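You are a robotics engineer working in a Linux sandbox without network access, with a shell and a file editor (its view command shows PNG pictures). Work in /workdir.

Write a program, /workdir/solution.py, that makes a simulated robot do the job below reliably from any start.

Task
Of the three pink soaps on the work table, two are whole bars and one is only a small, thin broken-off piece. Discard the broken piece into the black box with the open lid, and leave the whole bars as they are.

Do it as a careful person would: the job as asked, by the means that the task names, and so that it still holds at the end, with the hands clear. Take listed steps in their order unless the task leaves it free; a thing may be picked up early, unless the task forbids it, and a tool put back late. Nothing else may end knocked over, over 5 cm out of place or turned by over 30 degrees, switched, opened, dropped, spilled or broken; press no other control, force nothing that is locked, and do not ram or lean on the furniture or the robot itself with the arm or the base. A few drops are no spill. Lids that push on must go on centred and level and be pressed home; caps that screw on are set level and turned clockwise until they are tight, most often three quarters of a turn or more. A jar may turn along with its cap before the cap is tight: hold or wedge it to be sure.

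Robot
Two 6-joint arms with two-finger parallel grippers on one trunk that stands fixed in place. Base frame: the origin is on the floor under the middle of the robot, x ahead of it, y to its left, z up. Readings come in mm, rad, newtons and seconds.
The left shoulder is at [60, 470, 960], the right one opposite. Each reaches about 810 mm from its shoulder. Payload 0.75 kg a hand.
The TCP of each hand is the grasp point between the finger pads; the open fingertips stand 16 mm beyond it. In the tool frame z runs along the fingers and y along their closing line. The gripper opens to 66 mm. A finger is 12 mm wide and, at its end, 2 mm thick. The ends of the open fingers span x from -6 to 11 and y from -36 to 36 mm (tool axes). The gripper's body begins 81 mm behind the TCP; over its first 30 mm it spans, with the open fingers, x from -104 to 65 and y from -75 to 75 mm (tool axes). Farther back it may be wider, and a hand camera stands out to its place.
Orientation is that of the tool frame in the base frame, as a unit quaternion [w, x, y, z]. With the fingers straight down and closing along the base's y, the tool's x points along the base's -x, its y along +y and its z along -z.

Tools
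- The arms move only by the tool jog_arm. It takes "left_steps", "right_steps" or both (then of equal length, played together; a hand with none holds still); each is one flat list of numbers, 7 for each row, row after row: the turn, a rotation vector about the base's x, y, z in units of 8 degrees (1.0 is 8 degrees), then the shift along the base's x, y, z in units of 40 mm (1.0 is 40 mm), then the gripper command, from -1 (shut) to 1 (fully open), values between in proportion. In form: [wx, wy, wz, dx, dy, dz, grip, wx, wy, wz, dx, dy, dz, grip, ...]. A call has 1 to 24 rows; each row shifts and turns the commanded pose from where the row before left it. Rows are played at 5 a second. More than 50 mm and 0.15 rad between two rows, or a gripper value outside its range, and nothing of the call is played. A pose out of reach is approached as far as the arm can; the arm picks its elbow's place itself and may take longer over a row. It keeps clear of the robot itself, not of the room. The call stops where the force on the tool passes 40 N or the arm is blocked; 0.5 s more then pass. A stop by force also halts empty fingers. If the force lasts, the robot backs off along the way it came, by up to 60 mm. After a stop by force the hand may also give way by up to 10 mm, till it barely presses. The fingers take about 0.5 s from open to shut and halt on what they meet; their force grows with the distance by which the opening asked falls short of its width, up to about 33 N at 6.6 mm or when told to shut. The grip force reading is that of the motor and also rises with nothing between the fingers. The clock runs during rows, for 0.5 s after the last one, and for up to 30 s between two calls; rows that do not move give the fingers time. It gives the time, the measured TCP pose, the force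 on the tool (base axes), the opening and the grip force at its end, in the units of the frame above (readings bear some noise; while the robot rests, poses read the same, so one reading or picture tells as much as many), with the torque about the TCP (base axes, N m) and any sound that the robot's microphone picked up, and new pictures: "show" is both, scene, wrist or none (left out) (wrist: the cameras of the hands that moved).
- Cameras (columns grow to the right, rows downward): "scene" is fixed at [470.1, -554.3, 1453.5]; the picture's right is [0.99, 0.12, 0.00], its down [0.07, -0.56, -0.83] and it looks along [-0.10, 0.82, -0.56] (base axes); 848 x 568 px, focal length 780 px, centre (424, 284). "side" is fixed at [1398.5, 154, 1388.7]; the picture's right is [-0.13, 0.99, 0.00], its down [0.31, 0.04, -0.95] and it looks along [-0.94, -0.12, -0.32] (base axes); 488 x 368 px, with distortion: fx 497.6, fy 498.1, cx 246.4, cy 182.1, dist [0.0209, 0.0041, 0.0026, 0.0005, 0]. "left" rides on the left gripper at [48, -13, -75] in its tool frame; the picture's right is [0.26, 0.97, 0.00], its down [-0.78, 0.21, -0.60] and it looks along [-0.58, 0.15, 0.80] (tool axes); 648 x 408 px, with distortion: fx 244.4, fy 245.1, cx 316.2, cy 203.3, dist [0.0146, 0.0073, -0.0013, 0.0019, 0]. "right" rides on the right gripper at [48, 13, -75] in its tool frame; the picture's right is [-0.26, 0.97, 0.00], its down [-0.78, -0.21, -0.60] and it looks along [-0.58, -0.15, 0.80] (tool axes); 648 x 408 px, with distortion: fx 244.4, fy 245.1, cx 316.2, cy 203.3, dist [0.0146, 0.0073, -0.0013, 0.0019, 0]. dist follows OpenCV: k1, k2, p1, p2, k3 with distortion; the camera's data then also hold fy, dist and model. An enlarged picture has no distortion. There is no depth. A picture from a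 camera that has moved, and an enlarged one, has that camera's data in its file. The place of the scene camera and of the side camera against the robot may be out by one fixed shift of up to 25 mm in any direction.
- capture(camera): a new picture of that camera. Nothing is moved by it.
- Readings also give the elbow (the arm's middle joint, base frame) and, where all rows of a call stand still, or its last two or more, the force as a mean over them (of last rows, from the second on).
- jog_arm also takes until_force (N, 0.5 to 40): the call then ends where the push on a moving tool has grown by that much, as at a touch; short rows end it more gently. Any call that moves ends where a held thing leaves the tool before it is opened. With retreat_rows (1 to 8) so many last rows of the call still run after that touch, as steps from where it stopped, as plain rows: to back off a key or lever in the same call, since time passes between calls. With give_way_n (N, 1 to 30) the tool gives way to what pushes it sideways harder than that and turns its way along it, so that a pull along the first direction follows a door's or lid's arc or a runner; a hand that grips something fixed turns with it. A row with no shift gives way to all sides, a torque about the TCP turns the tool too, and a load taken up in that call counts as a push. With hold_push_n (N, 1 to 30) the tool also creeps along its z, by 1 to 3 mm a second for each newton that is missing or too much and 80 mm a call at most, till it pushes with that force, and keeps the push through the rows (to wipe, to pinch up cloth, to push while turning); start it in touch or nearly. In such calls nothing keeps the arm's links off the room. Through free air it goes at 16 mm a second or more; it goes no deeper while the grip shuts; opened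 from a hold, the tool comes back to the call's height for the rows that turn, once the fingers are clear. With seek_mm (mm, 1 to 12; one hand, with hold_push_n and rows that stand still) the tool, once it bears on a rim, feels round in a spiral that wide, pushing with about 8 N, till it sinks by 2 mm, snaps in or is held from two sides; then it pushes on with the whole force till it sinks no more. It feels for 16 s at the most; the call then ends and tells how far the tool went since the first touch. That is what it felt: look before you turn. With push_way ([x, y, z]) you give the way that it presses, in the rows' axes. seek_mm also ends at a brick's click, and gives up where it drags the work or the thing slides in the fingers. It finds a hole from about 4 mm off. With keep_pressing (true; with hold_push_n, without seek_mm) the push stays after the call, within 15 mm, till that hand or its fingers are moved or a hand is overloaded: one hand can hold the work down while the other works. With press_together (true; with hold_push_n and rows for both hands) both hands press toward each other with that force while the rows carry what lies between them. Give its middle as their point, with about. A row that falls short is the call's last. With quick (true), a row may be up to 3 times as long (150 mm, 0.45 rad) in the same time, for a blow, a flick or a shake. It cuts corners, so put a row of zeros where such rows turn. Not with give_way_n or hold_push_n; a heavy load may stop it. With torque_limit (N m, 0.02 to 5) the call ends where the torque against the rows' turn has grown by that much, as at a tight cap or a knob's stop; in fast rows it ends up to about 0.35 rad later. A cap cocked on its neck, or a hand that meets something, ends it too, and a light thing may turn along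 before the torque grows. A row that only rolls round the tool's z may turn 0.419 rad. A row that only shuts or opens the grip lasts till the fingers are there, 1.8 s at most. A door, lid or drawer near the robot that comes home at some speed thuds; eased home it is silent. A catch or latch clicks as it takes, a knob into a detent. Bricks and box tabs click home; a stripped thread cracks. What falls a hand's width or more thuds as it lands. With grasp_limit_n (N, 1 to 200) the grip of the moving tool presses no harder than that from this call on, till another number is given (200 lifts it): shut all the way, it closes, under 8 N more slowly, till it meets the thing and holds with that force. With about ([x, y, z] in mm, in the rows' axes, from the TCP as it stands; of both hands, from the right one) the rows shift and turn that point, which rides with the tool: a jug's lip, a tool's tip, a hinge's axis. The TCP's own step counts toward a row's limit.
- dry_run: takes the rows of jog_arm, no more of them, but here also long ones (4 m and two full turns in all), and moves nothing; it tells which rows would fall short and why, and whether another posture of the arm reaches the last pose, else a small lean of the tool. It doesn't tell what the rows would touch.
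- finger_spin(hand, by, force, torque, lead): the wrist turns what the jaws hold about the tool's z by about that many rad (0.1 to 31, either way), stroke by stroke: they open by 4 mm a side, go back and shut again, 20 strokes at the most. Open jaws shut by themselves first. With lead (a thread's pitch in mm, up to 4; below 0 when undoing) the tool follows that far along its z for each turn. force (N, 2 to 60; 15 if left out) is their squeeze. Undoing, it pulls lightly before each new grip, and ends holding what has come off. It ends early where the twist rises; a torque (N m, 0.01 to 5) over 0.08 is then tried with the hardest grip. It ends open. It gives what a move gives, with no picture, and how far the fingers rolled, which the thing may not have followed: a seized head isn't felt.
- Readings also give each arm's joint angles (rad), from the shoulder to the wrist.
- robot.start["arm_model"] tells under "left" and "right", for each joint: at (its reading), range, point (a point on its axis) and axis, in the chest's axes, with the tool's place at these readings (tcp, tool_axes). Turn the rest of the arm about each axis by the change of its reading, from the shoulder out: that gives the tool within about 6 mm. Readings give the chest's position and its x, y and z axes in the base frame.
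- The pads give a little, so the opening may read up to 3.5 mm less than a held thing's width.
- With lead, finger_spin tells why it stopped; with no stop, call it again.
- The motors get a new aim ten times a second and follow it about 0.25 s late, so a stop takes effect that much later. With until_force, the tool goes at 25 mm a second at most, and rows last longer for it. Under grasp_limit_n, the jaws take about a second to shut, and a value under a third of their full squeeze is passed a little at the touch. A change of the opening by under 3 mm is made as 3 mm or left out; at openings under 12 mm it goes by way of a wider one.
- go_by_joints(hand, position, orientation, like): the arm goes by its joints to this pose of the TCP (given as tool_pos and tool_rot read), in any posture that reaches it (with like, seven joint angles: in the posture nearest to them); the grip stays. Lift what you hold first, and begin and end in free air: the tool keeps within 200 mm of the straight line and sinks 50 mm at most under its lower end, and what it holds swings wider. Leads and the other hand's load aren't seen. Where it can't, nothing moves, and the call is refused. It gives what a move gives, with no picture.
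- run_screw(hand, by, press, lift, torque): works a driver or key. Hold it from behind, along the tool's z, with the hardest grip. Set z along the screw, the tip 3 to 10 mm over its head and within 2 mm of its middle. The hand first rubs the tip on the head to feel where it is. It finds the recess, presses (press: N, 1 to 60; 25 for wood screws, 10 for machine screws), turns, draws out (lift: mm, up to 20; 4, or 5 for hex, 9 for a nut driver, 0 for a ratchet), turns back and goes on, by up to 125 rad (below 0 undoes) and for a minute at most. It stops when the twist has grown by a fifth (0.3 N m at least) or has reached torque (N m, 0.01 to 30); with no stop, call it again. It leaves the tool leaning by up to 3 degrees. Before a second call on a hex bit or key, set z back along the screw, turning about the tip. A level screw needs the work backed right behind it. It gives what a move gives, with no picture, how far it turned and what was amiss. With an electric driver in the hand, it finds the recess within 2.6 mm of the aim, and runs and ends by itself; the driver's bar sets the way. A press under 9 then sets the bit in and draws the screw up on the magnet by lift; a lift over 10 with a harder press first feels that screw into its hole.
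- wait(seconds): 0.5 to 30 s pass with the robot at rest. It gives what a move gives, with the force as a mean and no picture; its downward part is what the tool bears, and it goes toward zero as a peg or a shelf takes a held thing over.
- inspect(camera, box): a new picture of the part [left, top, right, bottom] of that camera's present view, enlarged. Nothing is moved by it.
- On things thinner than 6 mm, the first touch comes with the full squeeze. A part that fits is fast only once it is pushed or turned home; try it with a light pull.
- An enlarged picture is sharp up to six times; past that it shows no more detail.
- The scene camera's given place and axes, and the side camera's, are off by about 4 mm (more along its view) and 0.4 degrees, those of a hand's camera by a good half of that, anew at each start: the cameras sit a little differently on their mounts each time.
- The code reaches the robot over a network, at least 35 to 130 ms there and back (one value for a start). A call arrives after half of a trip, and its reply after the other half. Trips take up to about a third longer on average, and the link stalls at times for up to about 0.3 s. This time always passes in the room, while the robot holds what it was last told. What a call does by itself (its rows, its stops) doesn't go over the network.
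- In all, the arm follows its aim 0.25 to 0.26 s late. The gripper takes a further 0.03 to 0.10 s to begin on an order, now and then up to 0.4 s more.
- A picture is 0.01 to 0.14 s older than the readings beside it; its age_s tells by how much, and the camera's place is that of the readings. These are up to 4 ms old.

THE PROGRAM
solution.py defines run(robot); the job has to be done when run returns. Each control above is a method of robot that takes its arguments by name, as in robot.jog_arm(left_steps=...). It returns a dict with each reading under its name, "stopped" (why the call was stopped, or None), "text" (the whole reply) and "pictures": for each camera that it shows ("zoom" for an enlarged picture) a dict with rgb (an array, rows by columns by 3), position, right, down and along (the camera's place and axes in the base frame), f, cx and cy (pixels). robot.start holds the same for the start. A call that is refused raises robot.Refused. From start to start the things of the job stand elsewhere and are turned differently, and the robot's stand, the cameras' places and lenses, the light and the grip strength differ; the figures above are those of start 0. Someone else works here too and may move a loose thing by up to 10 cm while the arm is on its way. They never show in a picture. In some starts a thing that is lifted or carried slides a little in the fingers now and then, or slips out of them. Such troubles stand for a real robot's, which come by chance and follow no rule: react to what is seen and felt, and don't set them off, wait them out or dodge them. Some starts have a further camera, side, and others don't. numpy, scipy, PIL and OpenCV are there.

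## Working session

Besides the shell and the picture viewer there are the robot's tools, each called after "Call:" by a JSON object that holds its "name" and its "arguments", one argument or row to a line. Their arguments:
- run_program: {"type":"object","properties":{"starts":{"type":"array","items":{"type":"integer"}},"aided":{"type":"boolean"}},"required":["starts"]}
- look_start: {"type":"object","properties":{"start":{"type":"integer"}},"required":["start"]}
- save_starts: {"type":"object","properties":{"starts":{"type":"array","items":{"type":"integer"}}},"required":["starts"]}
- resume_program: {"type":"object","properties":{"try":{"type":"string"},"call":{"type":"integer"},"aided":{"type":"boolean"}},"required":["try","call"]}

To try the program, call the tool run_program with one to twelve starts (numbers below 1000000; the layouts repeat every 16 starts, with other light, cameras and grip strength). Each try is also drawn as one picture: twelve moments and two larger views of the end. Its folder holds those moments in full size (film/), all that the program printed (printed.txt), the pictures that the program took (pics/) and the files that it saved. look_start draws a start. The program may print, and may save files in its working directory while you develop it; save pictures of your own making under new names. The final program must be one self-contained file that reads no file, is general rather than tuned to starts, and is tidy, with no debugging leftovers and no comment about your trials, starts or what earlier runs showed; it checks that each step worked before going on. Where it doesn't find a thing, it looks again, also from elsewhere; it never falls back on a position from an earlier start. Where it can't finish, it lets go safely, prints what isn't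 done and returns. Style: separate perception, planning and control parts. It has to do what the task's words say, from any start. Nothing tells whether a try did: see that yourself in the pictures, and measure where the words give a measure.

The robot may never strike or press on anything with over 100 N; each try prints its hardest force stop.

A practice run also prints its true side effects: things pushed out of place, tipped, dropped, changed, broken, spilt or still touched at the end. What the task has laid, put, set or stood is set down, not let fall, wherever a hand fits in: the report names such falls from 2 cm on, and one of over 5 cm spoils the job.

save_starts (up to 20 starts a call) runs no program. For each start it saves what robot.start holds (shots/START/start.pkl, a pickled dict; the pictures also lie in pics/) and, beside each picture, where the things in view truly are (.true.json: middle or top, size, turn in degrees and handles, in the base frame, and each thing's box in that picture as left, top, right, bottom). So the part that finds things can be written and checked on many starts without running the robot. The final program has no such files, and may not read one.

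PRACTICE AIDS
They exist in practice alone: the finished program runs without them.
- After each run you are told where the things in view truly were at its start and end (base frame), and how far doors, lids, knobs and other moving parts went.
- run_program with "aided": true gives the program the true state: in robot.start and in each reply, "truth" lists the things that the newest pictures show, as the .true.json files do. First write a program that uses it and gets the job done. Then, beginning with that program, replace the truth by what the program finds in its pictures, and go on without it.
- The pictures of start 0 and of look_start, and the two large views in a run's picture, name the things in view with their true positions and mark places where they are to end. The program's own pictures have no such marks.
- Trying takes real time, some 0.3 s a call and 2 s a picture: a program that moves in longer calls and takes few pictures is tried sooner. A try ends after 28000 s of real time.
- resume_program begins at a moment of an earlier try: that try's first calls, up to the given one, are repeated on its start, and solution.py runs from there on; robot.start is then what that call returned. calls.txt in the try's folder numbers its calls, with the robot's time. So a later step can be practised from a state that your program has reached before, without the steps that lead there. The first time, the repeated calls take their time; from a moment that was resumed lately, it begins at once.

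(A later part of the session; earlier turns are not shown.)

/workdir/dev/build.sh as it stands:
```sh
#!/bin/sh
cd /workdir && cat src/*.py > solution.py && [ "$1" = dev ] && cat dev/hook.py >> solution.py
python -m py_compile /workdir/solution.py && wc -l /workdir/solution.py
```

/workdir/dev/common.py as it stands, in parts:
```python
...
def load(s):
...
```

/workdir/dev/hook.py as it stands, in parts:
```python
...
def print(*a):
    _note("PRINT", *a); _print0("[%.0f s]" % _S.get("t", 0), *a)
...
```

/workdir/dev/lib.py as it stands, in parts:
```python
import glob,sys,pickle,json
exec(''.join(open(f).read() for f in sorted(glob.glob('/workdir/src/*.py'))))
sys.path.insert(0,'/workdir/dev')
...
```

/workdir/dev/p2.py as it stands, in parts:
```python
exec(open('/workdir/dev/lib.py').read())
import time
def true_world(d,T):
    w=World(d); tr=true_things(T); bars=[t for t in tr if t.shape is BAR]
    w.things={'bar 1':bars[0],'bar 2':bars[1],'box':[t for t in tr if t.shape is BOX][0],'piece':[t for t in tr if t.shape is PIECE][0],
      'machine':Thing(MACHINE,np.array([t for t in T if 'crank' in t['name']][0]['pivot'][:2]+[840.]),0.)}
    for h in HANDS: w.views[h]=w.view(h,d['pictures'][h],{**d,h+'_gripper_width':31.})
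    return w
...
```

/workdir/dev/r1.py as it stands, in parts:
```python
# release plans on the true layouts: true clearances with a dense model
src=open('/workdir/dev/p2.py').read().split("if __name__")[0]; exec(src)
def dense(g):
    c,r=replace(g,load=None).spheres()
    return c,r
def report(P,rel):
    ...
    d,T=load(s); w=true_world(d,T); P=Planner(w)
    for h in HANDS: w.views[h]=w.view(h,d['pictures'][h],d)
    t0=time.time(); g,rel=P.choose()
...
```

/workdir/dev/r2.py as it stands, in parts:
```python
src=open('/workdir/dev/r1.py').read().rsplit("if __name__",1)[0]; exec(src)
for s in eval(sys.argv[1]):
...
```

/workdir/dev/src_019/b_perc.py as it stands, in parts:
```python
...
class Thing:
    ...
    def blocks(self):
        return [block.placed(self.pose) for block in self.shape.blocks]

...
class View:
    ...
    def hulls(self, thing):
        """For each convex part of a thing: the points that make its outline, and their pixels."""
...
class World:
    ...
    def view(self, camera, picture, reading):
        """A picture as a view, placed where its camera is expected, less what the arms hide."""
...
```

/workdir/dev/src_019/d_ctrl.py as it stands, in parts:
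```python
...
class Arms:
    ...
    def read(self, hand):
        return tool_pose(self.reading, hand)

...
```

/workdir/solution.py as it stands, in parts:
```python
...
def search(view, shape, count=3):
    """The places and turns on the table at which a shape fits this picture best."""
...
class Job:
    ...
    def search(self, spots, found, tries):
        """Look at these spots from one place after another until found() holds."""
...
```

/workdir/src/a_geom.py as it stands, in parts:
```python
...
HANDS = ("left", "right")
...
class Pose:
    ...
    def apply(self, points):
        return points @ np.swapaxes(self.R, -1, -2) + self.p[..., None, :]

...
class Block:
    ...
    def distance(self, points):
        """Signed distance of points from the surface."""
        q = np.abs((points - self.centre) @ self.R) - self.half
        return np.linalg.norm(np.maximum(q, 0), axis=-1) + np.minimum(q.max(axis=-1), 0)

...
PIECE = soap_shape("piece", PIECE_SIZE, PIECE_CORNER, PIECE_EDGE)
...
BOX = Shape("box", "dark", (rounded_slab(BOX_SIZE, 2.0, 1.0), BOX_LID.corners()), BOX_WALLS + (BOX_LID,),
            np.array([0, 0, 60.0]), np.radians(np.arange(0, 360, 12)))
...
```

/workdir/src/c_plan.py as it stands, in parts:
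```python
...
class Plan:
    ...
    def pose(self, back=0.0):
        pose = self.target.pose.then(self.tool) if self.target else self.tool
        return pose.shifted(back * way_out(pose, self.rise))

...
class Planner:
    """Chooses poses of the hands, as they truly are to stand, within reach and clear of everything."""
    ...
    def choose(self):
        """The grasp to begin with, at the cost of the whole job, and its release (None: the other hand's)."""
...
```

```bash
cd /workdir && cat > dev/r3.py <<'EOF'
# feasibility on random layouts drawn from the spread of the known ones
import sys
srcdir=sys.argv[1]
lib=open('/workdir/dev/lib.py').read().replace('/workdir/src/*.py','/workdir/%s/*.py'%srcdir); exec(lib)
exec(open('/workdir/dev/p2.py').read().split("if __name__")[0].split('\n',1)[1])
exec('def dense'+open('/workdir/dev/r1.py').read().split('def dense')[1].rsplit("if __name__",1)[0])
base=[load(s) for s in range(16)]
W=[true_world(d,T) for d,T in base]
rb=np.array([w.things['box'].p-w.things['machine'].p for w in W])[:,:2]; rp=np.array([w.things['piece'].p-w.things['machine'].p for w in W])[:,:2]
print('box range',rb.min(0),rb.max(0),'piece range',rp.min(0),rp.max(0))
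rng=np.random.default_rng(5); n=0
while n<int(sys.argv[2]):
    k=rng.integers(16); w=W[k]; d=base[k][0]; m=w.things['machine'].p
    box=Thing(BOX,m+np.r_[rng.uniform(rb.min(0)-5,rb.max(0)+5),0],rng.uniform(-np.pi,np.pi))
    pc=Thing(PIECE,m+np.r_[rng.uniform(rp.min(0)-5,rp.max(0)+5),0],rng.uniform(0,np.pi))
    fixed=[w.things[x] for x in('bar 1','bar 2','machine')]
    foot=box.pose.apply(BOX.hulls[0]); pts=pc.pose.apply(PIECE.hulls[0])
    if min(b.distance(foot).min() for t in fixed for b in t.blocks())<25: continue
    if min(b.distance(pts).min() for t in fixed+[box] for b in t.blocks())<22 or np.linalg.norm(pc.p-box.p)<95: continue
    n+=1; w.things['box']=box; w.things['piece']=pc; P=Planner(w)
    for h in HANDS: w.views[h]=w.view(h,d['pictures'][h],d)
    g,rel=P.choose()
    print('%3d L%2d box %s %4.0f piece %s total %7.1f'%(n,k,box.p[:2].round(),np.degrees(box.yaw),pc.p[:2].round(),g.cost),report(P,rel) if rel else 'RELAY',flush=True)
EOF
(OMP_NUM_THREADS=1 OPENBLAS_NUM_THREADS=1 timeout 570 python dev/r3.py src 80 > dev/r3_new.txt 2>&1 &) ; OMP_NUM_THREADS=1 OPENBLAS_NUM_THREADS=1 timeout 570 python dev/r3.py dev/src_019 80 > dev/r3_old.txt 2>&1; sleep 3; wc -l dev/r3_*.txt; head -1 dev/r3_new.txt; paste <(awk '{for(i=1;i<=NF;i++) if($i=="total") print $(i+1),$(i+2)}' dev/r3_old.txt) <(tail -n +2 dev/r3_new.txt) | awk '{for(i=3;i<=NF;i++) if($i=="total" && ($(i+1)>7 || $(i+2)=="RELAY")) print}' | cut -c1-210
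```

```text
   81 dev/r3_new.txt
   81 dev/r3_old.txt
  162 total
box range [ -99. -374.] [ -47. -121.] piece range [-262. -230.] [ -89. -125.]
5.6 RELAY	 53 L 7 box [537. -88.]   11 piece [535.  14.] total     6.6 RELAY
6.7 l	 65 L15 box [553. -81.]  145 piece [536.  34.] total    10.6 r cost   3.9 tilt  48 cam up piece [ -4 -10 206] lid 23/26 wall 90/95 room front 13 lid 14 side 14 stretch 0.89
6.3 RELAY	 69 L12 box [594.  41.]  -15 piece [506.  82.] total     7.8 RELAY
```

```bash
cd /workdir && python - <<'EOF'
import re,numpy as np
for f in('old','new'):
    R=[]
    for l in open('dev/r3_%s.txt'%f):
        m=re.search(r'piece \[\s*(-?\d+)\s+(-?\d+)\s+(\d+)\] lid\s+(-?\d+)/\s*(-?\d+) wall\s+(-?\d+)/\s*(-?\d+) room front\s+(-?\d+) lid\s+(-?\d+) side\s+(-?\d+)',l)
        if m: v=list(map(int,m.groups())); R.append((v[2]>165,min(v[3:5]),min(v[5:7]),min(v[7:])))
    R=np.array(R)
    for hi in(0,1):
        r=R[R[:,0]==hi]; print(f,'over lid' if hi else 'at mouth',len(r),'lid',np.percentile(r[:,1],[0,10,50]),'wall',np.percentile(r[:,2],[0,10,50]),'fall',np.percentile(r[:,3],[0,10,50]))
EOF
sh dev/build.sh; awk 'length>120' solution.py | wc -l; python -m pyflakes solution.py 2>&1 | head; grep -n -i "trial\|start [0-9]\|debug\|TODO\|pickle\|open(" solution.py; cp solution.py dev/solution_final_candidate_3.py
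```

```text
old at mouth 55 lid [ 7. 11. 14.] wall [5. 6. 8.] fall [0. 4. 7.]
old over lid 23 lid [4. 7. 9.] wall [43.  59.2 76. ] fall [3. 4. 5.]
new at mouth 54 lid [ 6.   8.3 15. ] wall [ 6.  8. 12.] fall [ 7.  8. 14.]
new over lid 24 lid [18.  20.  24.5] wall [48.  58.9 84. ] fall [ 6.   6.6 12. ]
1558 /workdir/solution.py
0
python3.13: No module named pyflakes
```

Call:
{"name": "run_program", "arguments": {
  "starts": [250013,260010,270005,280012,290015,300001,310003,320004,330000,340006,350013,360008],
  "aided": false
}}

```text
start 250013: the program ran to its end; ended at 85 s after 58 calls; force stops 0; side effects: none; picture: runs/022_start250013/film.png
truly, at the start (base frame, mm): soap end middle [424.0, 28.0, 847.0], turned -154.0 degrees; cotton pad box middle [525.0, 34.0, 891.0], turned 112.0 degrees; cotton pad box lid middle [504.0, 25.0, 984.0], turned to 80.0 degrees (shut 0.0, open 80.0); soap bar middle [400.0, -70.0, 858.0], turned 160.0 degrees; soap bar middle [400.0, 180.0, 858.0], turned 90.0 degrees; sewing machine crank middle [630.0, 217.0, 1040.0], turned to -0.0 degrees (shut 0.0, open 360.0); sewing machine stitch length dial middle [570.0, 285.0, 950.0], turned to 0.0 degrees (shut 0.0, open 120.0)
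truly, at the end (base frame, mm): cotton pad box middle [526.0, 33.0, 891.0], turned 112.0 degrees; soap bar middle [400.0, 180.0, 858.0], turned 90.0 degrees; sewing machine stitch length dial middle [570.0, 285.0, 950.0], turned to 0.0 degrees (shut 0.0, open 120.0); sewing machine crank middle [630.0, 217.0, 1040.0], turned to -0.0 degrees (shut 0.0, open 360.0); soap bar middle [400.0, -70.0, 858.0], turned 160.0 degrees; cotton pad box lid middle [504.0, 25.0, 984.0], turned to 80.0 degrees (shut 0.0, open 80.0); linen napkin middle [519.0, -429.0, 852.0], its own corners [[659.0, -558.0, 853.0], [649.0, -298.0, 853.0], [386.0, -304.0, 853.0], [396.0, -564.0, 853.0]], 100% lying open; thread spool middle [370.0, 620.0, 865.0], turned 90.0 degrees; presser foot middle [634.0, 536.0, 1060.0], slid to 0.0 (shut 0.0, open 25.0); needle bar middle [612.0, 536.0, 955.0], slid to 0.0 (shut 0.0, open 22.0)
truly, parts that move: cotton pad box lid turns from 0 (shut) to 80 (open) degrees: 80 at the start, 80 to 80 on the way, 80 at the end; sewing machine crank turns from 0 (shut) to 360 (open) degrees: -0 at the start, -0 to -0 on the way, -0 at the end; sewing machine stitch length dial turns from 0 (shut) to 120 (open) degrees: 0 at the start, 0 to 0 on the way, 0 at the end; presser foot slides from 0 (shut) to 25 (open) mm: 0 at the start, 0 to 0 on the way, 0 at the end; work table notions top drawer slides from 0 (shut) to 350 (open) mm: 0 at the start, 0 to 0 on the way, 0 at the end; needle bar slides from 0 (shut) to 22 (open) mm: 0 at the start, 0 to 0 on the way, 0 at the end
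Done: the broken piece lies in the box, and the hands are clear.

start 260010: the program ran to its end; ended at 85 s after 55 calls; force stops 0; side effects: none; picture: runs/022_start260010/film.png
truly, at the start (base frame, mm): soap end middle [368.0, 43.0, 847.0], turned -125.0 degrees; cotton pad box middle [528.0, -94.0, 891.0], turned 125.0 degrees; cotton pad box lid middle [509.0, -107.0, 984.0], turned to 80.0 degrees (shut 0.0, open 80.0); soap bar middle [400.0, 180.0, 858.0], turned 90.0 degrees; soap bar middle [400.0, -70.0, 858.0], turned 160.0 degrees; sewing machine crank middle [630.0, 217.0, 1040.0], turned to -0.0 degrees (shut 0.0, open 360.0); sewing machine stitch length dial middle [570.0, 285.0, 950.0], turned to 0.0 degrees (shut 0.0, open 120.0)
truly, at the end (base frame, mm): soap end middle [518.0, -96.0, 851.0], turned 43.0 degrees; cotton pad box middle [529.0, -96.0, 891.0], turned 125.0 degrees; soap bar middle [400.0, 180.0, 858.0], turned 90.0 degrees; cotton pad box lid middle [510.0, -109.0, 984.0], turned to 80.0 degrees (shut 0.0, open 80.0); sewing machine stitch length dial middle [570.0, 285.0, 950.0], turned to 0.0 degrees (shut 0.0, open 120.0); sewing machine crank middle [630.0, 217.0, 1040.0], turned to -0.0 degrees (shut 0.0, open 360.0); soap bar middle [400.0, -70.0, 858.0], turned 160.0 degrees; linen napkin middle [519.0, -429.0, 852.0], its own corners [[659.0, -558.0, 853.0], [649.0, -298.0, 853.0], [386.0, -304.0, 853.0], [396.0, -564.0, 853.0]], 100% lying open; thread spool middle [370.0, 620.0, 865.0], turned 90.0 degrees; presser foot middle [634.0, 536.0, 1060.0], slid to 0.0 (shut 0.0, open 25.0); needle bar middle [612.0, 536.0, 955.0], slid to 0.0 (shut 0.0, open 22.0)
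truly, parts that move: cotton pad box lid turns from 0 (shut) to 80 (open) degrees: 80 at the start, 80 to 80 on the way, 80 at the end; sewing machine crank turns from 0 (shut) to 360 (open) degrees: -0 at the start, -0 to -0 on the way, -0 at the end; sewing machine stitch length dial turns from 0 (shut) to 120 (open) degrees: 0 at the start, 0 to 0 on the way, 0 at the end; presser foot slides from 0 (shut) to 25 (open) mm: 0 at the start, 0 to 0 on the way, 0 at the end; needle bar slides from 0 (shut) to 22 (open) mm: 0 at the start, 0 to 0 on the way, 0 at the end; work table notions top drawer slides from 0 (shut) to 350 (open) mm: 0 at the start, 0 to 0 on the way, 0 at the end
Done: the broken piece lies in the box, and the hands are clear.

start 270005: the program ran to its end; ended at 93 s after 59 calls; force stops 0; side effects: none; picture: runs/022_start270005/film.png
truly, at the start (base frame, mm): soap end middle [366.0, 25.0, 847.0], turned 21.0 degrees; cotton pad box middle [562.0, -22.0, 891.0], turned 155.0 degrees; soap bar middle [400.0, 130.0, 858.0], turned 90.0 degrees; soap bar middle [400.0, -120.0, 858.0], turned 160.0 degrees; cotton pad box lid middle [552.0, -43.0, 984.0], turned to 80.0 degrees (shut 0.0, open 80.0); sewing machine stitch length dial middle [570.0, 235.0, 950.0], turned to 0.0 degrees (shut 0.0, open 120.0); sewing machine crank middle [630.0, 167.0, 1040.0], turned to -0.0 degrees (shut 0.0, open 360.0)
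truly, at the end (base frame, mm): cotton pad box middle [561.0, -24.0, 891.0], turned 154.0 degrees; soap bar middle [400.0, -120.0, 858.0], turned 160.0 degrees; soap bar middle [400.0, 130.0, 858.0], turned 90.0 degrees; sewing machine stitch length dial middle [570.0, 235.0, 950.0], turned to 0.0 degrees (shut 0.0, open 120.0); thread spool middle [370.0, 570.0, 865.0], turned 90.0 degrees; sewing machine crank middle [630.0, 167.0, 1040.0], turned to -0.0 degrees (shut 0.0, open 360.0); cotton pad box lid middle [551.0, -45.0, 984.0], turned to 80.0 degrees (shut 0.0, open 80.0); linen napkin middle [519.0, -479.0, 852.0], its own corners [[659.0, -608.0, 853.0], [649.0, -348.0, 853.0], [386.0, -354.0, 853.0], [396.0, -614.0, 853.0]], 100% lying open; presser foot middle [634.0, 486.0, 1060.0], slid to 0.0 (shut 0.0, open 25.0); needle bar middle [612.0, 486.0, 955.0], slid to 0.0 (shut 0.0, open 22.0); thread spool middle [370.0, 625.0, 865.0], turned 90.0 degrees
truly, parts that move: cotton pad box lid turns from 0 (shut) to 80 (open) degrees: 80 at the start, 80 to 80 on the way, 80 at the end; sewing machine stitch length dial turns from 0 (shut) to 120 (open) degrees: 0 at the start, 0 to 0 on the way, 0 at the end; sewing machine crank turns from 0 (shut) to 360 (open) degrees: -0 at the start, -0 to -0 on the way, -0 at the end; presser foot slides from 0 (shut) to 25 (open) mm: 0 at the start, 0 to 0 on the way, 0 at the end; needle bar slides from 0 (shut) to 22 (open) mm: 0 at the start, 0 to 0 on the way, 0 at the end; work table notions top drawer slides from 0 (shut) to 350 (open) mm: 0 at the start, 0 to 0 on the way, 0 at the end
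Done: the broken piece lies in the box, and the hands are clear.

start 280012: the program ran to its end; ended at 101 s after 57 calls; force stops 0; side effects: none; picture: runs/022_start280012/film.png
truly, at the start (base frame, mm): soap end middle [470.0, 61.0, 847.0], turned -19.0 degrees; cotton pad box middle [599.0, 0.0, 891.0], turned 35.0 degrees; soap bar middle [450.0, 180.0, 858.0], turned 90.0 degrees; soap bar middle [450.0, -70.0, 858.0], turned 160.0 degrees; cotton pad box lid middle [586.0, 19.0, 984.0], turned to 80.0 degrees (shut 0.0, open 80.0); sewing machine stitch length dial middle [620.0, 285.0, 950.0], turned to 0.0 degrees (shut 0.0, open 120.0); sewing machine crank middle [680.0, 217.0, 1040.0], turned to -0.0 degrees (shut 0.0, open 360.0)
truly, at the end (base frame, mm): soap end middle [584.0, -11.0, 851.0], turned -147.0 degrees; cotton pad box middle [599.0, 0.0, 891.0], turned 36.0 degrees; soap bar middle [450.0, 180.0, 858.0], turned 90.0 degrees; sewing machine stitch length dial middle [620.0, 285.0, 950.0], turned to 0.0 degrees (shut 0.0, open 120.0); soap bar middle [450.0, -70.0, 858.0], turned 160.0 degrees; sewing machine crank middle [680.0, 217.0, 1040.0], turned to -0.0 degrees (shut 0.0, open 360.0); linen napkin middle [569.0, -429.0, 852.0], its own corners [[709.0, -558.0, 853.0], [699.0, -298.0, 853.0], [436.0, -304.0, 853.0], [446.0, -564.0, 853.0]], 100% lying open; thread spool middle [420.0, 620.0, 865.0], turned 90.0 degrees
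truly, parts that move: cotton pad box lid turns from 0 (shut) to 80 (open) degrees: 80 at the start, 80 to 80 on the way, 80 at the end; sewing machine stitch length dial turns from 0 (shut) to 120 (open) degrees: 0 at the start, 0 to 0 on the way, 0 at the end; sewing machine crank turns from 0 (shut) to 360 (open) degrees: -0 at the start, -0 to -0 on the way, -0 at the end; work table notions top drawer slides from 0 (shut) to 350 (open) mm: 0 at the start, 0 to 0 on the way, 0 at the end
Done: the broken piece lies in the box, and the hands are clear.

start 290015: the program ran to its end; ended at 124 s after 75 calls; force stops 0; side effects: none; picture: runs/022_start290015/film.png
truly, at the start (base frame, mm): soap end middle [531.0, 64.0, 847.0], turned -172.0 degrees; cotton pad box middle [549.0, -84.0, 891.0], turned 40.0 degrees; soap bar middle [400.0, 180.0, 858.0], turned 90.0 degrees; soap bar middle [400.0, -70.0, 858.0], turned 160.0 degrees; cotton pad box lid middle [534.0, -67.0, 984.0], turned to 80.0 degrees (shut 0.0, open 80.0); sewing machine crank middle [630.0, 217.0, 1040.0], turned to -0.0 degrees (shut 0.0, open 360.0); sewing machine stitch length dial middle [570.0, 285.0, 950.0], turned to 0.0 degrees (shut 0.0, open 120.0)
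truly, at the end (base frame, mm): cotton pad box middle [548.0, -85.0, 891.0], turned 40.0 degrees; soap bar middle [400.0, 180.0, 858.0], turned 90.0 degrees; sewing machine stitch length dial middle [570.0, 285.0, 950.0], turned to 0.0 degrees (shut 0.0, open 120.0); sewing machine crank middle [630.0, 217.0, 1040.0], turned to -0.0 degrees (shut 0.0, open 360.0); cotton pad box lid middle [534.0, -67.0, 984.0], turned to 80.0 degrees (shut 0.0, open 80.0); soap bar middle [400.0, -70.0, 858.0], turned 160.0 degrees; linen napkin middle [519.0, -429.0, 852.0], its own corners [[659.0, -558.0, 853.0], [649.0, -298.0, 853.0], [386.0, -304.0, 853.0], [396.0, -564.0, 853.0]], 100% lying open; presser foot middle [634.0, 536.0, 1060.0], slid to 0.0 (shut 0.0, open 25.0); needle bar middle [612.0, 536.0, 955.0], slid to 0.0 (shut 0.0, open 22.0)
truly, parts that move: cotton pad box lid turns from 0 (shut) to 80 (open) degrees: 80 at the start, 80 to 80 on the way, 80 at the end; sewing machine crank turns from 0 (shut) to 360 (open) degrees: -0 at the start, -0 to -0 on the way, -0 at the end; sewing machine stitch length dial turns from 0 (shut) to 120 (open) degrees: 0 at the start, 0 to 0 on the way, 0 at the end; presser foot slides from 0 (shut) to 25 (open) mm: 0 at the start, 0 to 0 on the way, 0 at the end; work table notions top drawer slides from 0 (shut) to 350 (open) mm: 0 at the start, 0 to 0 on the way, 0 at the end; needle bar slides from 0 (shut) to 22 (open) mm: 0 at the start, 0 to 0 on the way, 0 at the end
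Setback: the piece is no longer where it was.
Done: the broken piece lies in the box, and the hands are clear.

start 300001: the program ran to its end; ended at 102 s after 56 calls; force stops 0; side effects: none; picture: runs/022_start300001/film.png
truly, at the start (base frame, mm): soap end middle [504.0, 0.0, 847.0], turned 19.0 degrees; cotton pad box middle [523.0, -99.0, 891.0], turned 23.0 degrees; cotton pad box lid middle [514.0, -78.0, 984.0], turned to 80.0 degrees (shut 0.0, open 80.0); soap bar middle [400.0, 180.0, 858.0], turned 90.0 degrees; soap bar middle [400.0, -70.0, 858.0], turned 160.0 degrees; sewing machine crank middle [630.0, 217.0, 1040.0], turned to -0.0 degrees (shut 0.0, open 360.0); sewing machine stitch length dial middle [570.0, 285.0, 950.0], turned to 0.0 degrees (shut 0.0, open 120.0); linen napkin middle [519.0, -429.0, 852.0], its own corners [[659.0, -558.0, 853.0], [649.0, -298.0, 853.0], [386.0, -304.0, 853.0], [396.0, -564.0, 853.0]], 100% lying open
truly, at the end (base frame, mm): cotton pad box middle [523.0, -99.0, 891.0], turned 23.0 degrees; soap bar middle [400.0, 180.0, 858.0], turned 90.0 degrees; sewing machine stitch length dial middle [570.0, 285.0, 950.0], turned to 0.0 degrees (shut 0.0, open 120.0); cotton pad box lid middle [514.0, -78.0, 984.0], turned to 80.0 degrees (shut 0.0, open 80.0); sewing machine crank middle [630.0, 217.0, 1040.0], turned to -0.0 degrees (shut 0.0, open 360.0); soap bar middle [400.0, -70.0, 858.0], turned 160.0 degrees; linen napkin middle [519.0, -429.0, 852.0], its own corners [[659.0, -558.0, 853.0], [649.0, -298.0, 853.0], [386.0, -304.0, 853.0], [396.0, -564.0, 853.0]], 100% lying open; thread spool middle [370.0, 620.0, 865.0], turned 90.0 degrees; presser foot middle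 [634.0, 536.0, 1060.0], slid to 0.0 (shut 0.0, open 25.0); needle bar middle [612.0, 536.0, 955.0], slid to 0.0 (shut 0.0, open 22.0)
truly, parts that move: cotton pad box lid turns from 0 (shut) to 80 (open) degrees: 80 at the start, 80 to 80 on the way, 80 at the end; sewing machine crank turns from 0 (shut) to 360 (open) degrees: -0 at the start, -0 to -0 on the way, -0 at the end; sewing machine stitch length dial turns from 0 (shut) to 120 (open) degrees: 0 at the start, 0 to 0 on the way, 0 at the end; presser foot slides from 0 (shut) to 25 (open) mm: 0 at the start, 0 to 0 on the way, 0 at the end; needle bar slides from 0 (shut) to 22 (open) mm: 0 at the start, 0 to 0 on the way, 0 at the end; work table notions top drawer slides from 0 (shut) to 350 (open) mm: 0 at the start, 0 to 0 on the way, 0 at the end
Done: the broken piece lies in the box, and the hands are clear.

start 310003: the program ran to its end; ended at 73 s after 49 calls; force stops 0; side effects: none; picture: runs/022_start310003/film.png
truly, at the start (base frame, mm): soap end middle [408.0, 116.0, 847.0], turned 47.0 degrees; cotton pad box middle [618.0, 159.0, 891.0], turned 15.0 degrees; soap bar middle [450.0, 230.0, 858.0], turned 90.0 degrees; cotton pad box lid middle [612.0, 181.0, 984.0], turned to 80.0 degrees (shut 0.0, open 80.0); soap bar middle [450.0, -20.0, 858.0], turned 160.0 degrees; sewing machine crank middle [680.0, 267.0, 1040.0], turned to -0.0 degrees (shut 0.0, open 360.0); sewing machine stitch length dial middle [620.0, 335.0, 950.0], turned to 0.0 degrees (shut 0.0, open 120.0); linen napkin middle [569.0, -379.0, 852.0], its own corners [[709.0, -508.0, 853.0], [699.0, -248.0, 853.0], [436.0, -254.0, 853.0], [446.0, -514.0, 853.0]], 100% lying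 open
truly, at the end (base frame, mm): soap end middle [601.0, 143.0, 867.0], turned -73.0 degrees; cotton pad box middle [618.0, 159.0, 891.0], turned 15.0 degrees; soap bar middle [450.0, 230.0, 858.0], turned 90.0 degrees; cotton pad box lid middle [612.0, 181.0, 984.0], turned to 80.0 degrees (shut 0.0, open 80.0); sewing machine stitch length dial middle [620.0, 335.0, 950.0], turned to 0.0 degrees (shut 0.0, open 120.0); linen napkin middle [569.0, -379.0, 852.0], its own corners [[709.0, -508.0, 853.0], [699.0, -248.0, 853.0], [436.0, -254.0, 853.0], [446.0, -514.0, 853.0]], 100% lying open; sewing machine crank middle [680.0, 267.0, 1040.0], turned to -0.0 degrees (shut 0.0, open 360.0); soap bar middle [450.0, -20.0, 858.0], turned 160.0 degrees
truly, parts that move: cotton pad box lid turns from 0 (shut) to 80 (open) degrees: 80 at the start, 80 to 80 on the way, 80 at the end; sewing machine crank turns from 0 (shut) to 360 (open) degrees: -0 at the start, -0 to -0 on the way, -0 at the end; sewing machine stitch length dial turns from 0 (shut) to 120 (open) degrees: 0 at the start, 0 to 0 on the way, 0 at the end; work table notions top drawer slides from 0 (shut) to 350 (open) mm: 0 at the start, 0 to 0 on the way, 0 at the end; presser foot slides from 0 (shut) to 25 (open) mm: 0 at the start, 0 to 0 on the way, 0 at the end; needle bar slides from 0 (shut) to 22 (open) mm: 0 at the start, 0 to 0 on the way, 0 at the end
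Done: the broken piece lies in the box, and the hands are clear.

start 320004: the program ran to its end; ended at 81 s after 53 calls; force stops 0; side effects: none; picture: runs/022_start320004/film.png
truly, at the start (base frame, mm): soap end middle [559.0, 101.0, 847.0], turned 55.0 degrees; cotton pad box middle [605.0, -91.0, 891.0], turned -74.0 degrees; soap bar middle [450.0, -70.0, 858.0], turned 160.0 degrees; soap bar middle [450.0, 180.0, 858.0], turned 90.0 degrees; cotton pad box lid middle [627.0, -85.0, 984.0], turned to 80.0 degrees (shut 0.0, open 80.0); sewing machine crank middle [680.0, 217.0, 1040.0], turned to -0.0 degrees (shut 0.0, open 360.0); sewing machine stitch length dial middle [620.0, 285.0, 950.0], turned to 0.0 degrees (shut 0.0, open 120.0)
truly, at the end (base frame, mm): soap end middle [615.0, -100.0, 851.0], turned -135.0 degrees; cotton pad box middle [605.0, -91.0, 891.0], turned -74.0 degrees; soap bar middle [450.0, 180.0, 858.0], turned 90.0 degrees; sewing machine stitch length dial middle [620.0, 285.0, 950.0], turned to 0.0 degrees (shut 0.0, open 120.0); soap bar middle [450.0, -70.0, 858.0], turned 160.0 degrees; sewing machine crank middle [680.0, 217.0, 1040.0], turned to -0.0 degrees (shut 0.0, open 360.0); linen napkin middle [569.0, -429.0, 852.0], its own corners [[709.0, -558.0, 853.0], [699.0, -298.0, 853.0], [436.0, -304.0, 853.0], [446.0, -564.0, 853.0]], 100% lying open; thread spool middle [420.0, 620.0, 865.0], turned 90.0 degrees
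truly, parts that move: cotton pad box lid turns from 0 (shut) to 80 (open) degrees: 80 at the start, 80 to 80 on the way, 80 at the end; sewing machine crank turns from 0 (shut) to 360 (open) degrees: -0 at the start, -0 to -0 on the way, -0 at the end; sewing machine stitch length dial turns from 0 (shut) to 120 (open) degrees: 0 at the start, 0 to 0 on the way, 0 at the end; work table notions top drawer slides from 0 (shut) to 350 (open) mm: 0 at the start, 0 to 0 on the way, 0 at the end; needle bar slides from 0 (shut) to 22 (open) mm: 0 at the start, 0 to 0 on the way, 0 at the end; presser foot slides from 0 (shut) to 25 (open) mm: 0 at the start, 0 to 0 on the way, 0 at the end
Done: the broken piece lies in the box, and the hands are clear.

start 330000: the program ran to its end; ended at 97 s after 56 calls; force stops 0; side effects: none; picture: runs/022_start330000/film.png
truly, at the start (base frame, mm): soap end middle [385.0, 154.0, 847.0], turned -123.0 degrees; cotton pad box middle [570.0, -34.0, 891.0], turned 24.0 degrees; soap bar middle [400.0, 230.0, 858.0], turned 90.0 degrees; soap bar middle [400.0, -20.0, 858.0], turned 160.0 degrees; cotton pad box lid middle [561.0, -13.0, 984.0], turned to 80.0 degrees (shut 0.0, open 80.0); sewing machine crank middle [630.0, 268.0, 1040.0], turned to -0.0 degrees (shut 0.0, open 360.0); sewing machine stitch length dial middle [570.0, 335.0, 950.0], turned to 0.0 degrees (shut 0.0, open 120.0)
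truly, at the end (base frame, mm): soap end middle [574.0, -50.0, 859.0], turned 19.0 degrees; cotton pad box middle [570.0, -34.0, 891.0], turned 24.0 degrees; soap bar middle [400.0, 230.0, 858.0], turned 90.0 degrees; sewing machine stitch length dial middle [570.0, 335.0, 950.0], turned to 0.0 degrees (shut 0.0, open 120.0); sewing machine crank middle [630.0, 268.0, 1040.0], turned to -0.0 degrees (shut 0.0, open 360.0); linen napkin middle [519.0, -378.0, 852.0], its own corners [[659.0, -508.0, 853.0], [649.0, -247.0, 853.0], [386.0, -254.0, 853.0], [396.0, -514.0, 853.0]], 100% lying open; soap bar middle [400.0, -20.0, 858.0], turned 160.0 degrees; cotton pad box lid middle [561.0, -13.0, 984.0], turned to 80.0 degrees (shut 0.0, open 80.0)
truly, parts that move: cotton pad box lid turns from 0 (shut) to 80 (open) degrees: 80 at the start, 80 to 80 on the way, 80 at the end; sewing machine crank turns from 0 (shut) to 360 (open) degrees: -0 at the start, -0 to -0 on the way, -0 at the end; sewing machine stitch length dial turns from 0 (shut) to 120 (open) degrees: 0 at the start, 0 to 0 on the way, 0 at the end; work table notions top drawer slides from 0 (shut) to 350 (open) mm: 0 at the start, 0 to 0 on the way, 0 at the end
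Done: the broken piece lies in the box, and the hands are clear.

start 340006: the program ran to its end; ended at 94 s after 56 calls; force stops 0; side effects: none; picture: runs/022_start340006/film.png
truly, at the start (base frame, mm): soap end middle [496.0, 205.0, 847.0], turned -152.0 degrees; cotton pad box middle [563.0, 25.0, 891.0], turned 25.0 degrees; soap bar middle [400.0, 30.0, 858.0], turned 160.0 degrees; soap bar middle [400.0, 280.0, 858.0], turned 90.0 degrees; cotton pad box lid middle [553.0, 46.0, 984.0], turned to 80.0 degrees (shut 0.0, open 80.0); sewing machine crank middle [630.0, 317.0, 1040.0], turned to -0.0 degrees (shut 0.0, open 360.0); sewing machine stitch length dial middle [570.0, 385.0, 950.0], turned to 0.0 degrees (shut 0.0, open 120.0)
truly, at the end (base frame, mm): soap end middle [548.0, 19.0, 851.0], turned -130.0 degrees; cotton pad box middle [563.0, 25.0, 891.0], turned 25.0 degrees; soap bar middle [400.0, 280.0, 858.0], turned 90.0 degrees; sewing machine stitch length dial middle [570.0, 385.0, 950.0], turned to 0.0 degrees (shut 0.0, open 120.0); sewing machine crank middle [630.0, 317.0, 1040.0], turned to -0.0 degrees (shut 0.0, open 360.0); linen napkin middle [519.0, -329.0, 852.0], its own corners [[659.0, -458.0, 853.0], [649.0, -198.0, 853.0], [386.0, -204.0, 853.0], [396.0, -464.0, 853.0]], 100% lying open; cotton pad box lid middle [553.0, 46.0, 984.0], turned to 79.9 degrees (shut 0.0, open 80.0); soap bar middle [400.0, 30.0, 858.0], turned 160.0 degrees
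truly, parts that move: cotton pad box lid turns from 0 (shut) to 80 (open) degrees: 80 at the start, 79.9 to 80 on the way, 79.9 at the end; sewing machine crank turns from 0 (shut) to 360 (open) degrees: -0 at the start, -0 to -0 on the way, -0 at the end; sewing machine stitch length dial turns from 0 (shut) to 120 (open) degrees: 0 at the start, 0 to 0 on the way, 0 at the end; work table notions top drawer slides from 0 (shut) to 350 (open) mm: 0 at the start, 0 to 0 on the way, 0 at the end; needle bar slides from 0 (shut) to 22 (open) mm: 0 at the start, 0 to 0 on the way, 0 at the end
Done: the broken piece lies in the box, and the hands are clear.

start 350013: the program ran to its end; ended at 85 s after 59 calls; force stops 0; side effects: none; picture: runs/022_start350013/film.png
truly, at the start (base frame, mm): soap end middle [424.0, 28.0, 847.0], turned -154.0 degrees; cotton pad box middle [525.0, 34.0, 891.0], turned 112.0 degrees; cotton pad box lid middle [504.0, 25.0, 984.0], turned to 80.0 degrees (shut 0.0, open 80.0); soap bar middle [400.0, -70.0, 858.0], turned 160.0 degrees; soap bar middle [400.0, 180.0, 858.0], turned 90.0 degrees; sewing machine crank middle [630.0, 217.0, 1040.0], turned to -0.0 degrees (shut 0.0, open 360.0); sewing machine stitch length dial middle [570.0, 285.0, 950.0], turned to 0.0 degrees (shut 0.0, open 120.0)
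truly, at the end (base frame, mm): soap end middle [520.0, 50.0, 851.0], turned -29.0 degrees; cotton pad box middle [526.0, 33.0, 891.0], turned 112.0 degrees; soap bar middle [400.0, 180.0, 858.0], turned 90.0 degrees; sewing machine stitch length dial middle [570.0, 285.0, 950.0], turned to 0.0 degrees (shut 0.0, open 120.0); sewing machine crank middle [630.0, 217.0, 1040.0], turned to -0.0 degrees (shut 0.0, open 360.0); cotton pad box lid middle [505.0, 25.0, 984.0], turned to 80.0 degrees (shut 0.0, open 80.0); soap bar middle [400.0, -70.0, 858.0], turned 160.0 degrees; linen napkin middle [519.0, -429.0, 852.0], its own corners [[659.0, -558.0, 853.0], [649.0, -298.0, 853.0], [386.0, -304.0, 853.0], [396.0, -564.0, 853.0]], 100% lying open; presser foot middle [634.0, 536.0, 1060.0], slid to 0.0 (shut 0.0, open 25.0); thread spool middle [370.0, 620.0, 865.0], turned 90.0 degrees
truly, parts that move: cotton pad box lid turns from 0 (shut) to 80 (open) degrees: 80 at the start, 80 to 80 on the way, 80 at the end; sewing machine crank turns from 0 (shut) to 360 (open) degrees: -0 at the start, -0 to -0 on the way, -0 at the end; sewing machine stitch length dial turns from 0 (shut) to 120 (open) degrees: 0 at the start, 0 to 0 on the way, 0 at the end; presser foot slides from 0 (shut) to 25 (open) mm: 0 at the start, 0 to 0 on the way, 0 at the end; work table notions top drawer slides from 0 (shut) to 350 (open) mm: 0 at the start, 0 to 0 on the way, 0 at the end; needle bar slides from 0 (shut) to 22 (open) mm: 0 at the start, 0 to 0 on the way, 0 at the end
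Done: the broken piece lies in the box, and the hands are clear.

start 360008: the program ran to its end; ended at 91 s after 55 calls; force stops 0; side effects: none; picture: runs/022_start360008/film.png
truly, at the start (base frame, mm): soap end middle [410.0, 110.0, 847.0], turned -2.0 degrees; cotton pad box middle [586.0, 51.0, 891.0], turned -42.0 degrees; soap bar middle [450.0, 230.0, 858.0], turned 90.0 degrees; soap bar middle [450.0, -20.0, 858.0], turned 160.0 degrees; cotton pad box lid middle [601.0, 68.0, 984.0], turned to 80.0 degrees (shut 0.0, open 80.0); sewing machine stitch length dial middle [620.0, 335.0, 950.0], turned to 0.0 degrees (shut 0.0, open 120.0); sewing machine crank middle [680.0, 267.0, 1040.0], turned to -0.0 degrees (shut 0.0, open 360.0)
truly, at the end (base frame, mm): cotton pad box middle [586.0, 51.0, 891.0], turned -42.0 degrees; soap bar middle [450.0, 230.0, 858.0], turned 90.0 degrees; sewing machine stitch length dial middle [620.0, 335.0, 950.0], turned to 0.0 degrees (shut 0.0, open 120.0); linen napkin middle [569.0, -379.0, 852.0], its own corners [[709.0, -508.0, 853.0], [699.0, -248.0, 853.0], [436.0, -254.0, 853.0], [446.0, -514.0, 853.0]], 100% lying open; sewing machine crank middle [680.0, 267.0, 1040.0], turned to -0.0 degrees (shut 0.0, open 360.0); cotton pad box lid middle [602.0, 68.0, 984.0], turned to 80.0 degrees (shut 0.0, open 80.0)
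truly, parts that move: cotton pad box lid turns from 0 (shut) to 80 (open) degrees: 80 at the start, 80 to 80 on the way, 80 at the end; sewing machine stitch length dial turns from 0 (shut) to 120 (open) degrees: 0 at the start, 0 to 0 on the way, 0 at the end; sewing machine crank turns from 0 (shut) to 360 (open) degrees: -0 at the start, -0 to -0 on the way, -0 at the end; work table notions top drawer slides from 0 (shut) to 350 (open) mm: 0 at the start, 0 to 0 on the way, 0 at the end
Done: the broken piece lies in the box, and the hands are clear.
```

```bash
cd /workdir && cmp solution.py dev/solution_final_candidate_3.py && echo same && python dev/inbox2.py dev/inbox_022.png 250013:526:33 270005:561:-24 290015:548:-85 300001:523:-99 360008:586:51 350013:526:33
```

```text
same
```

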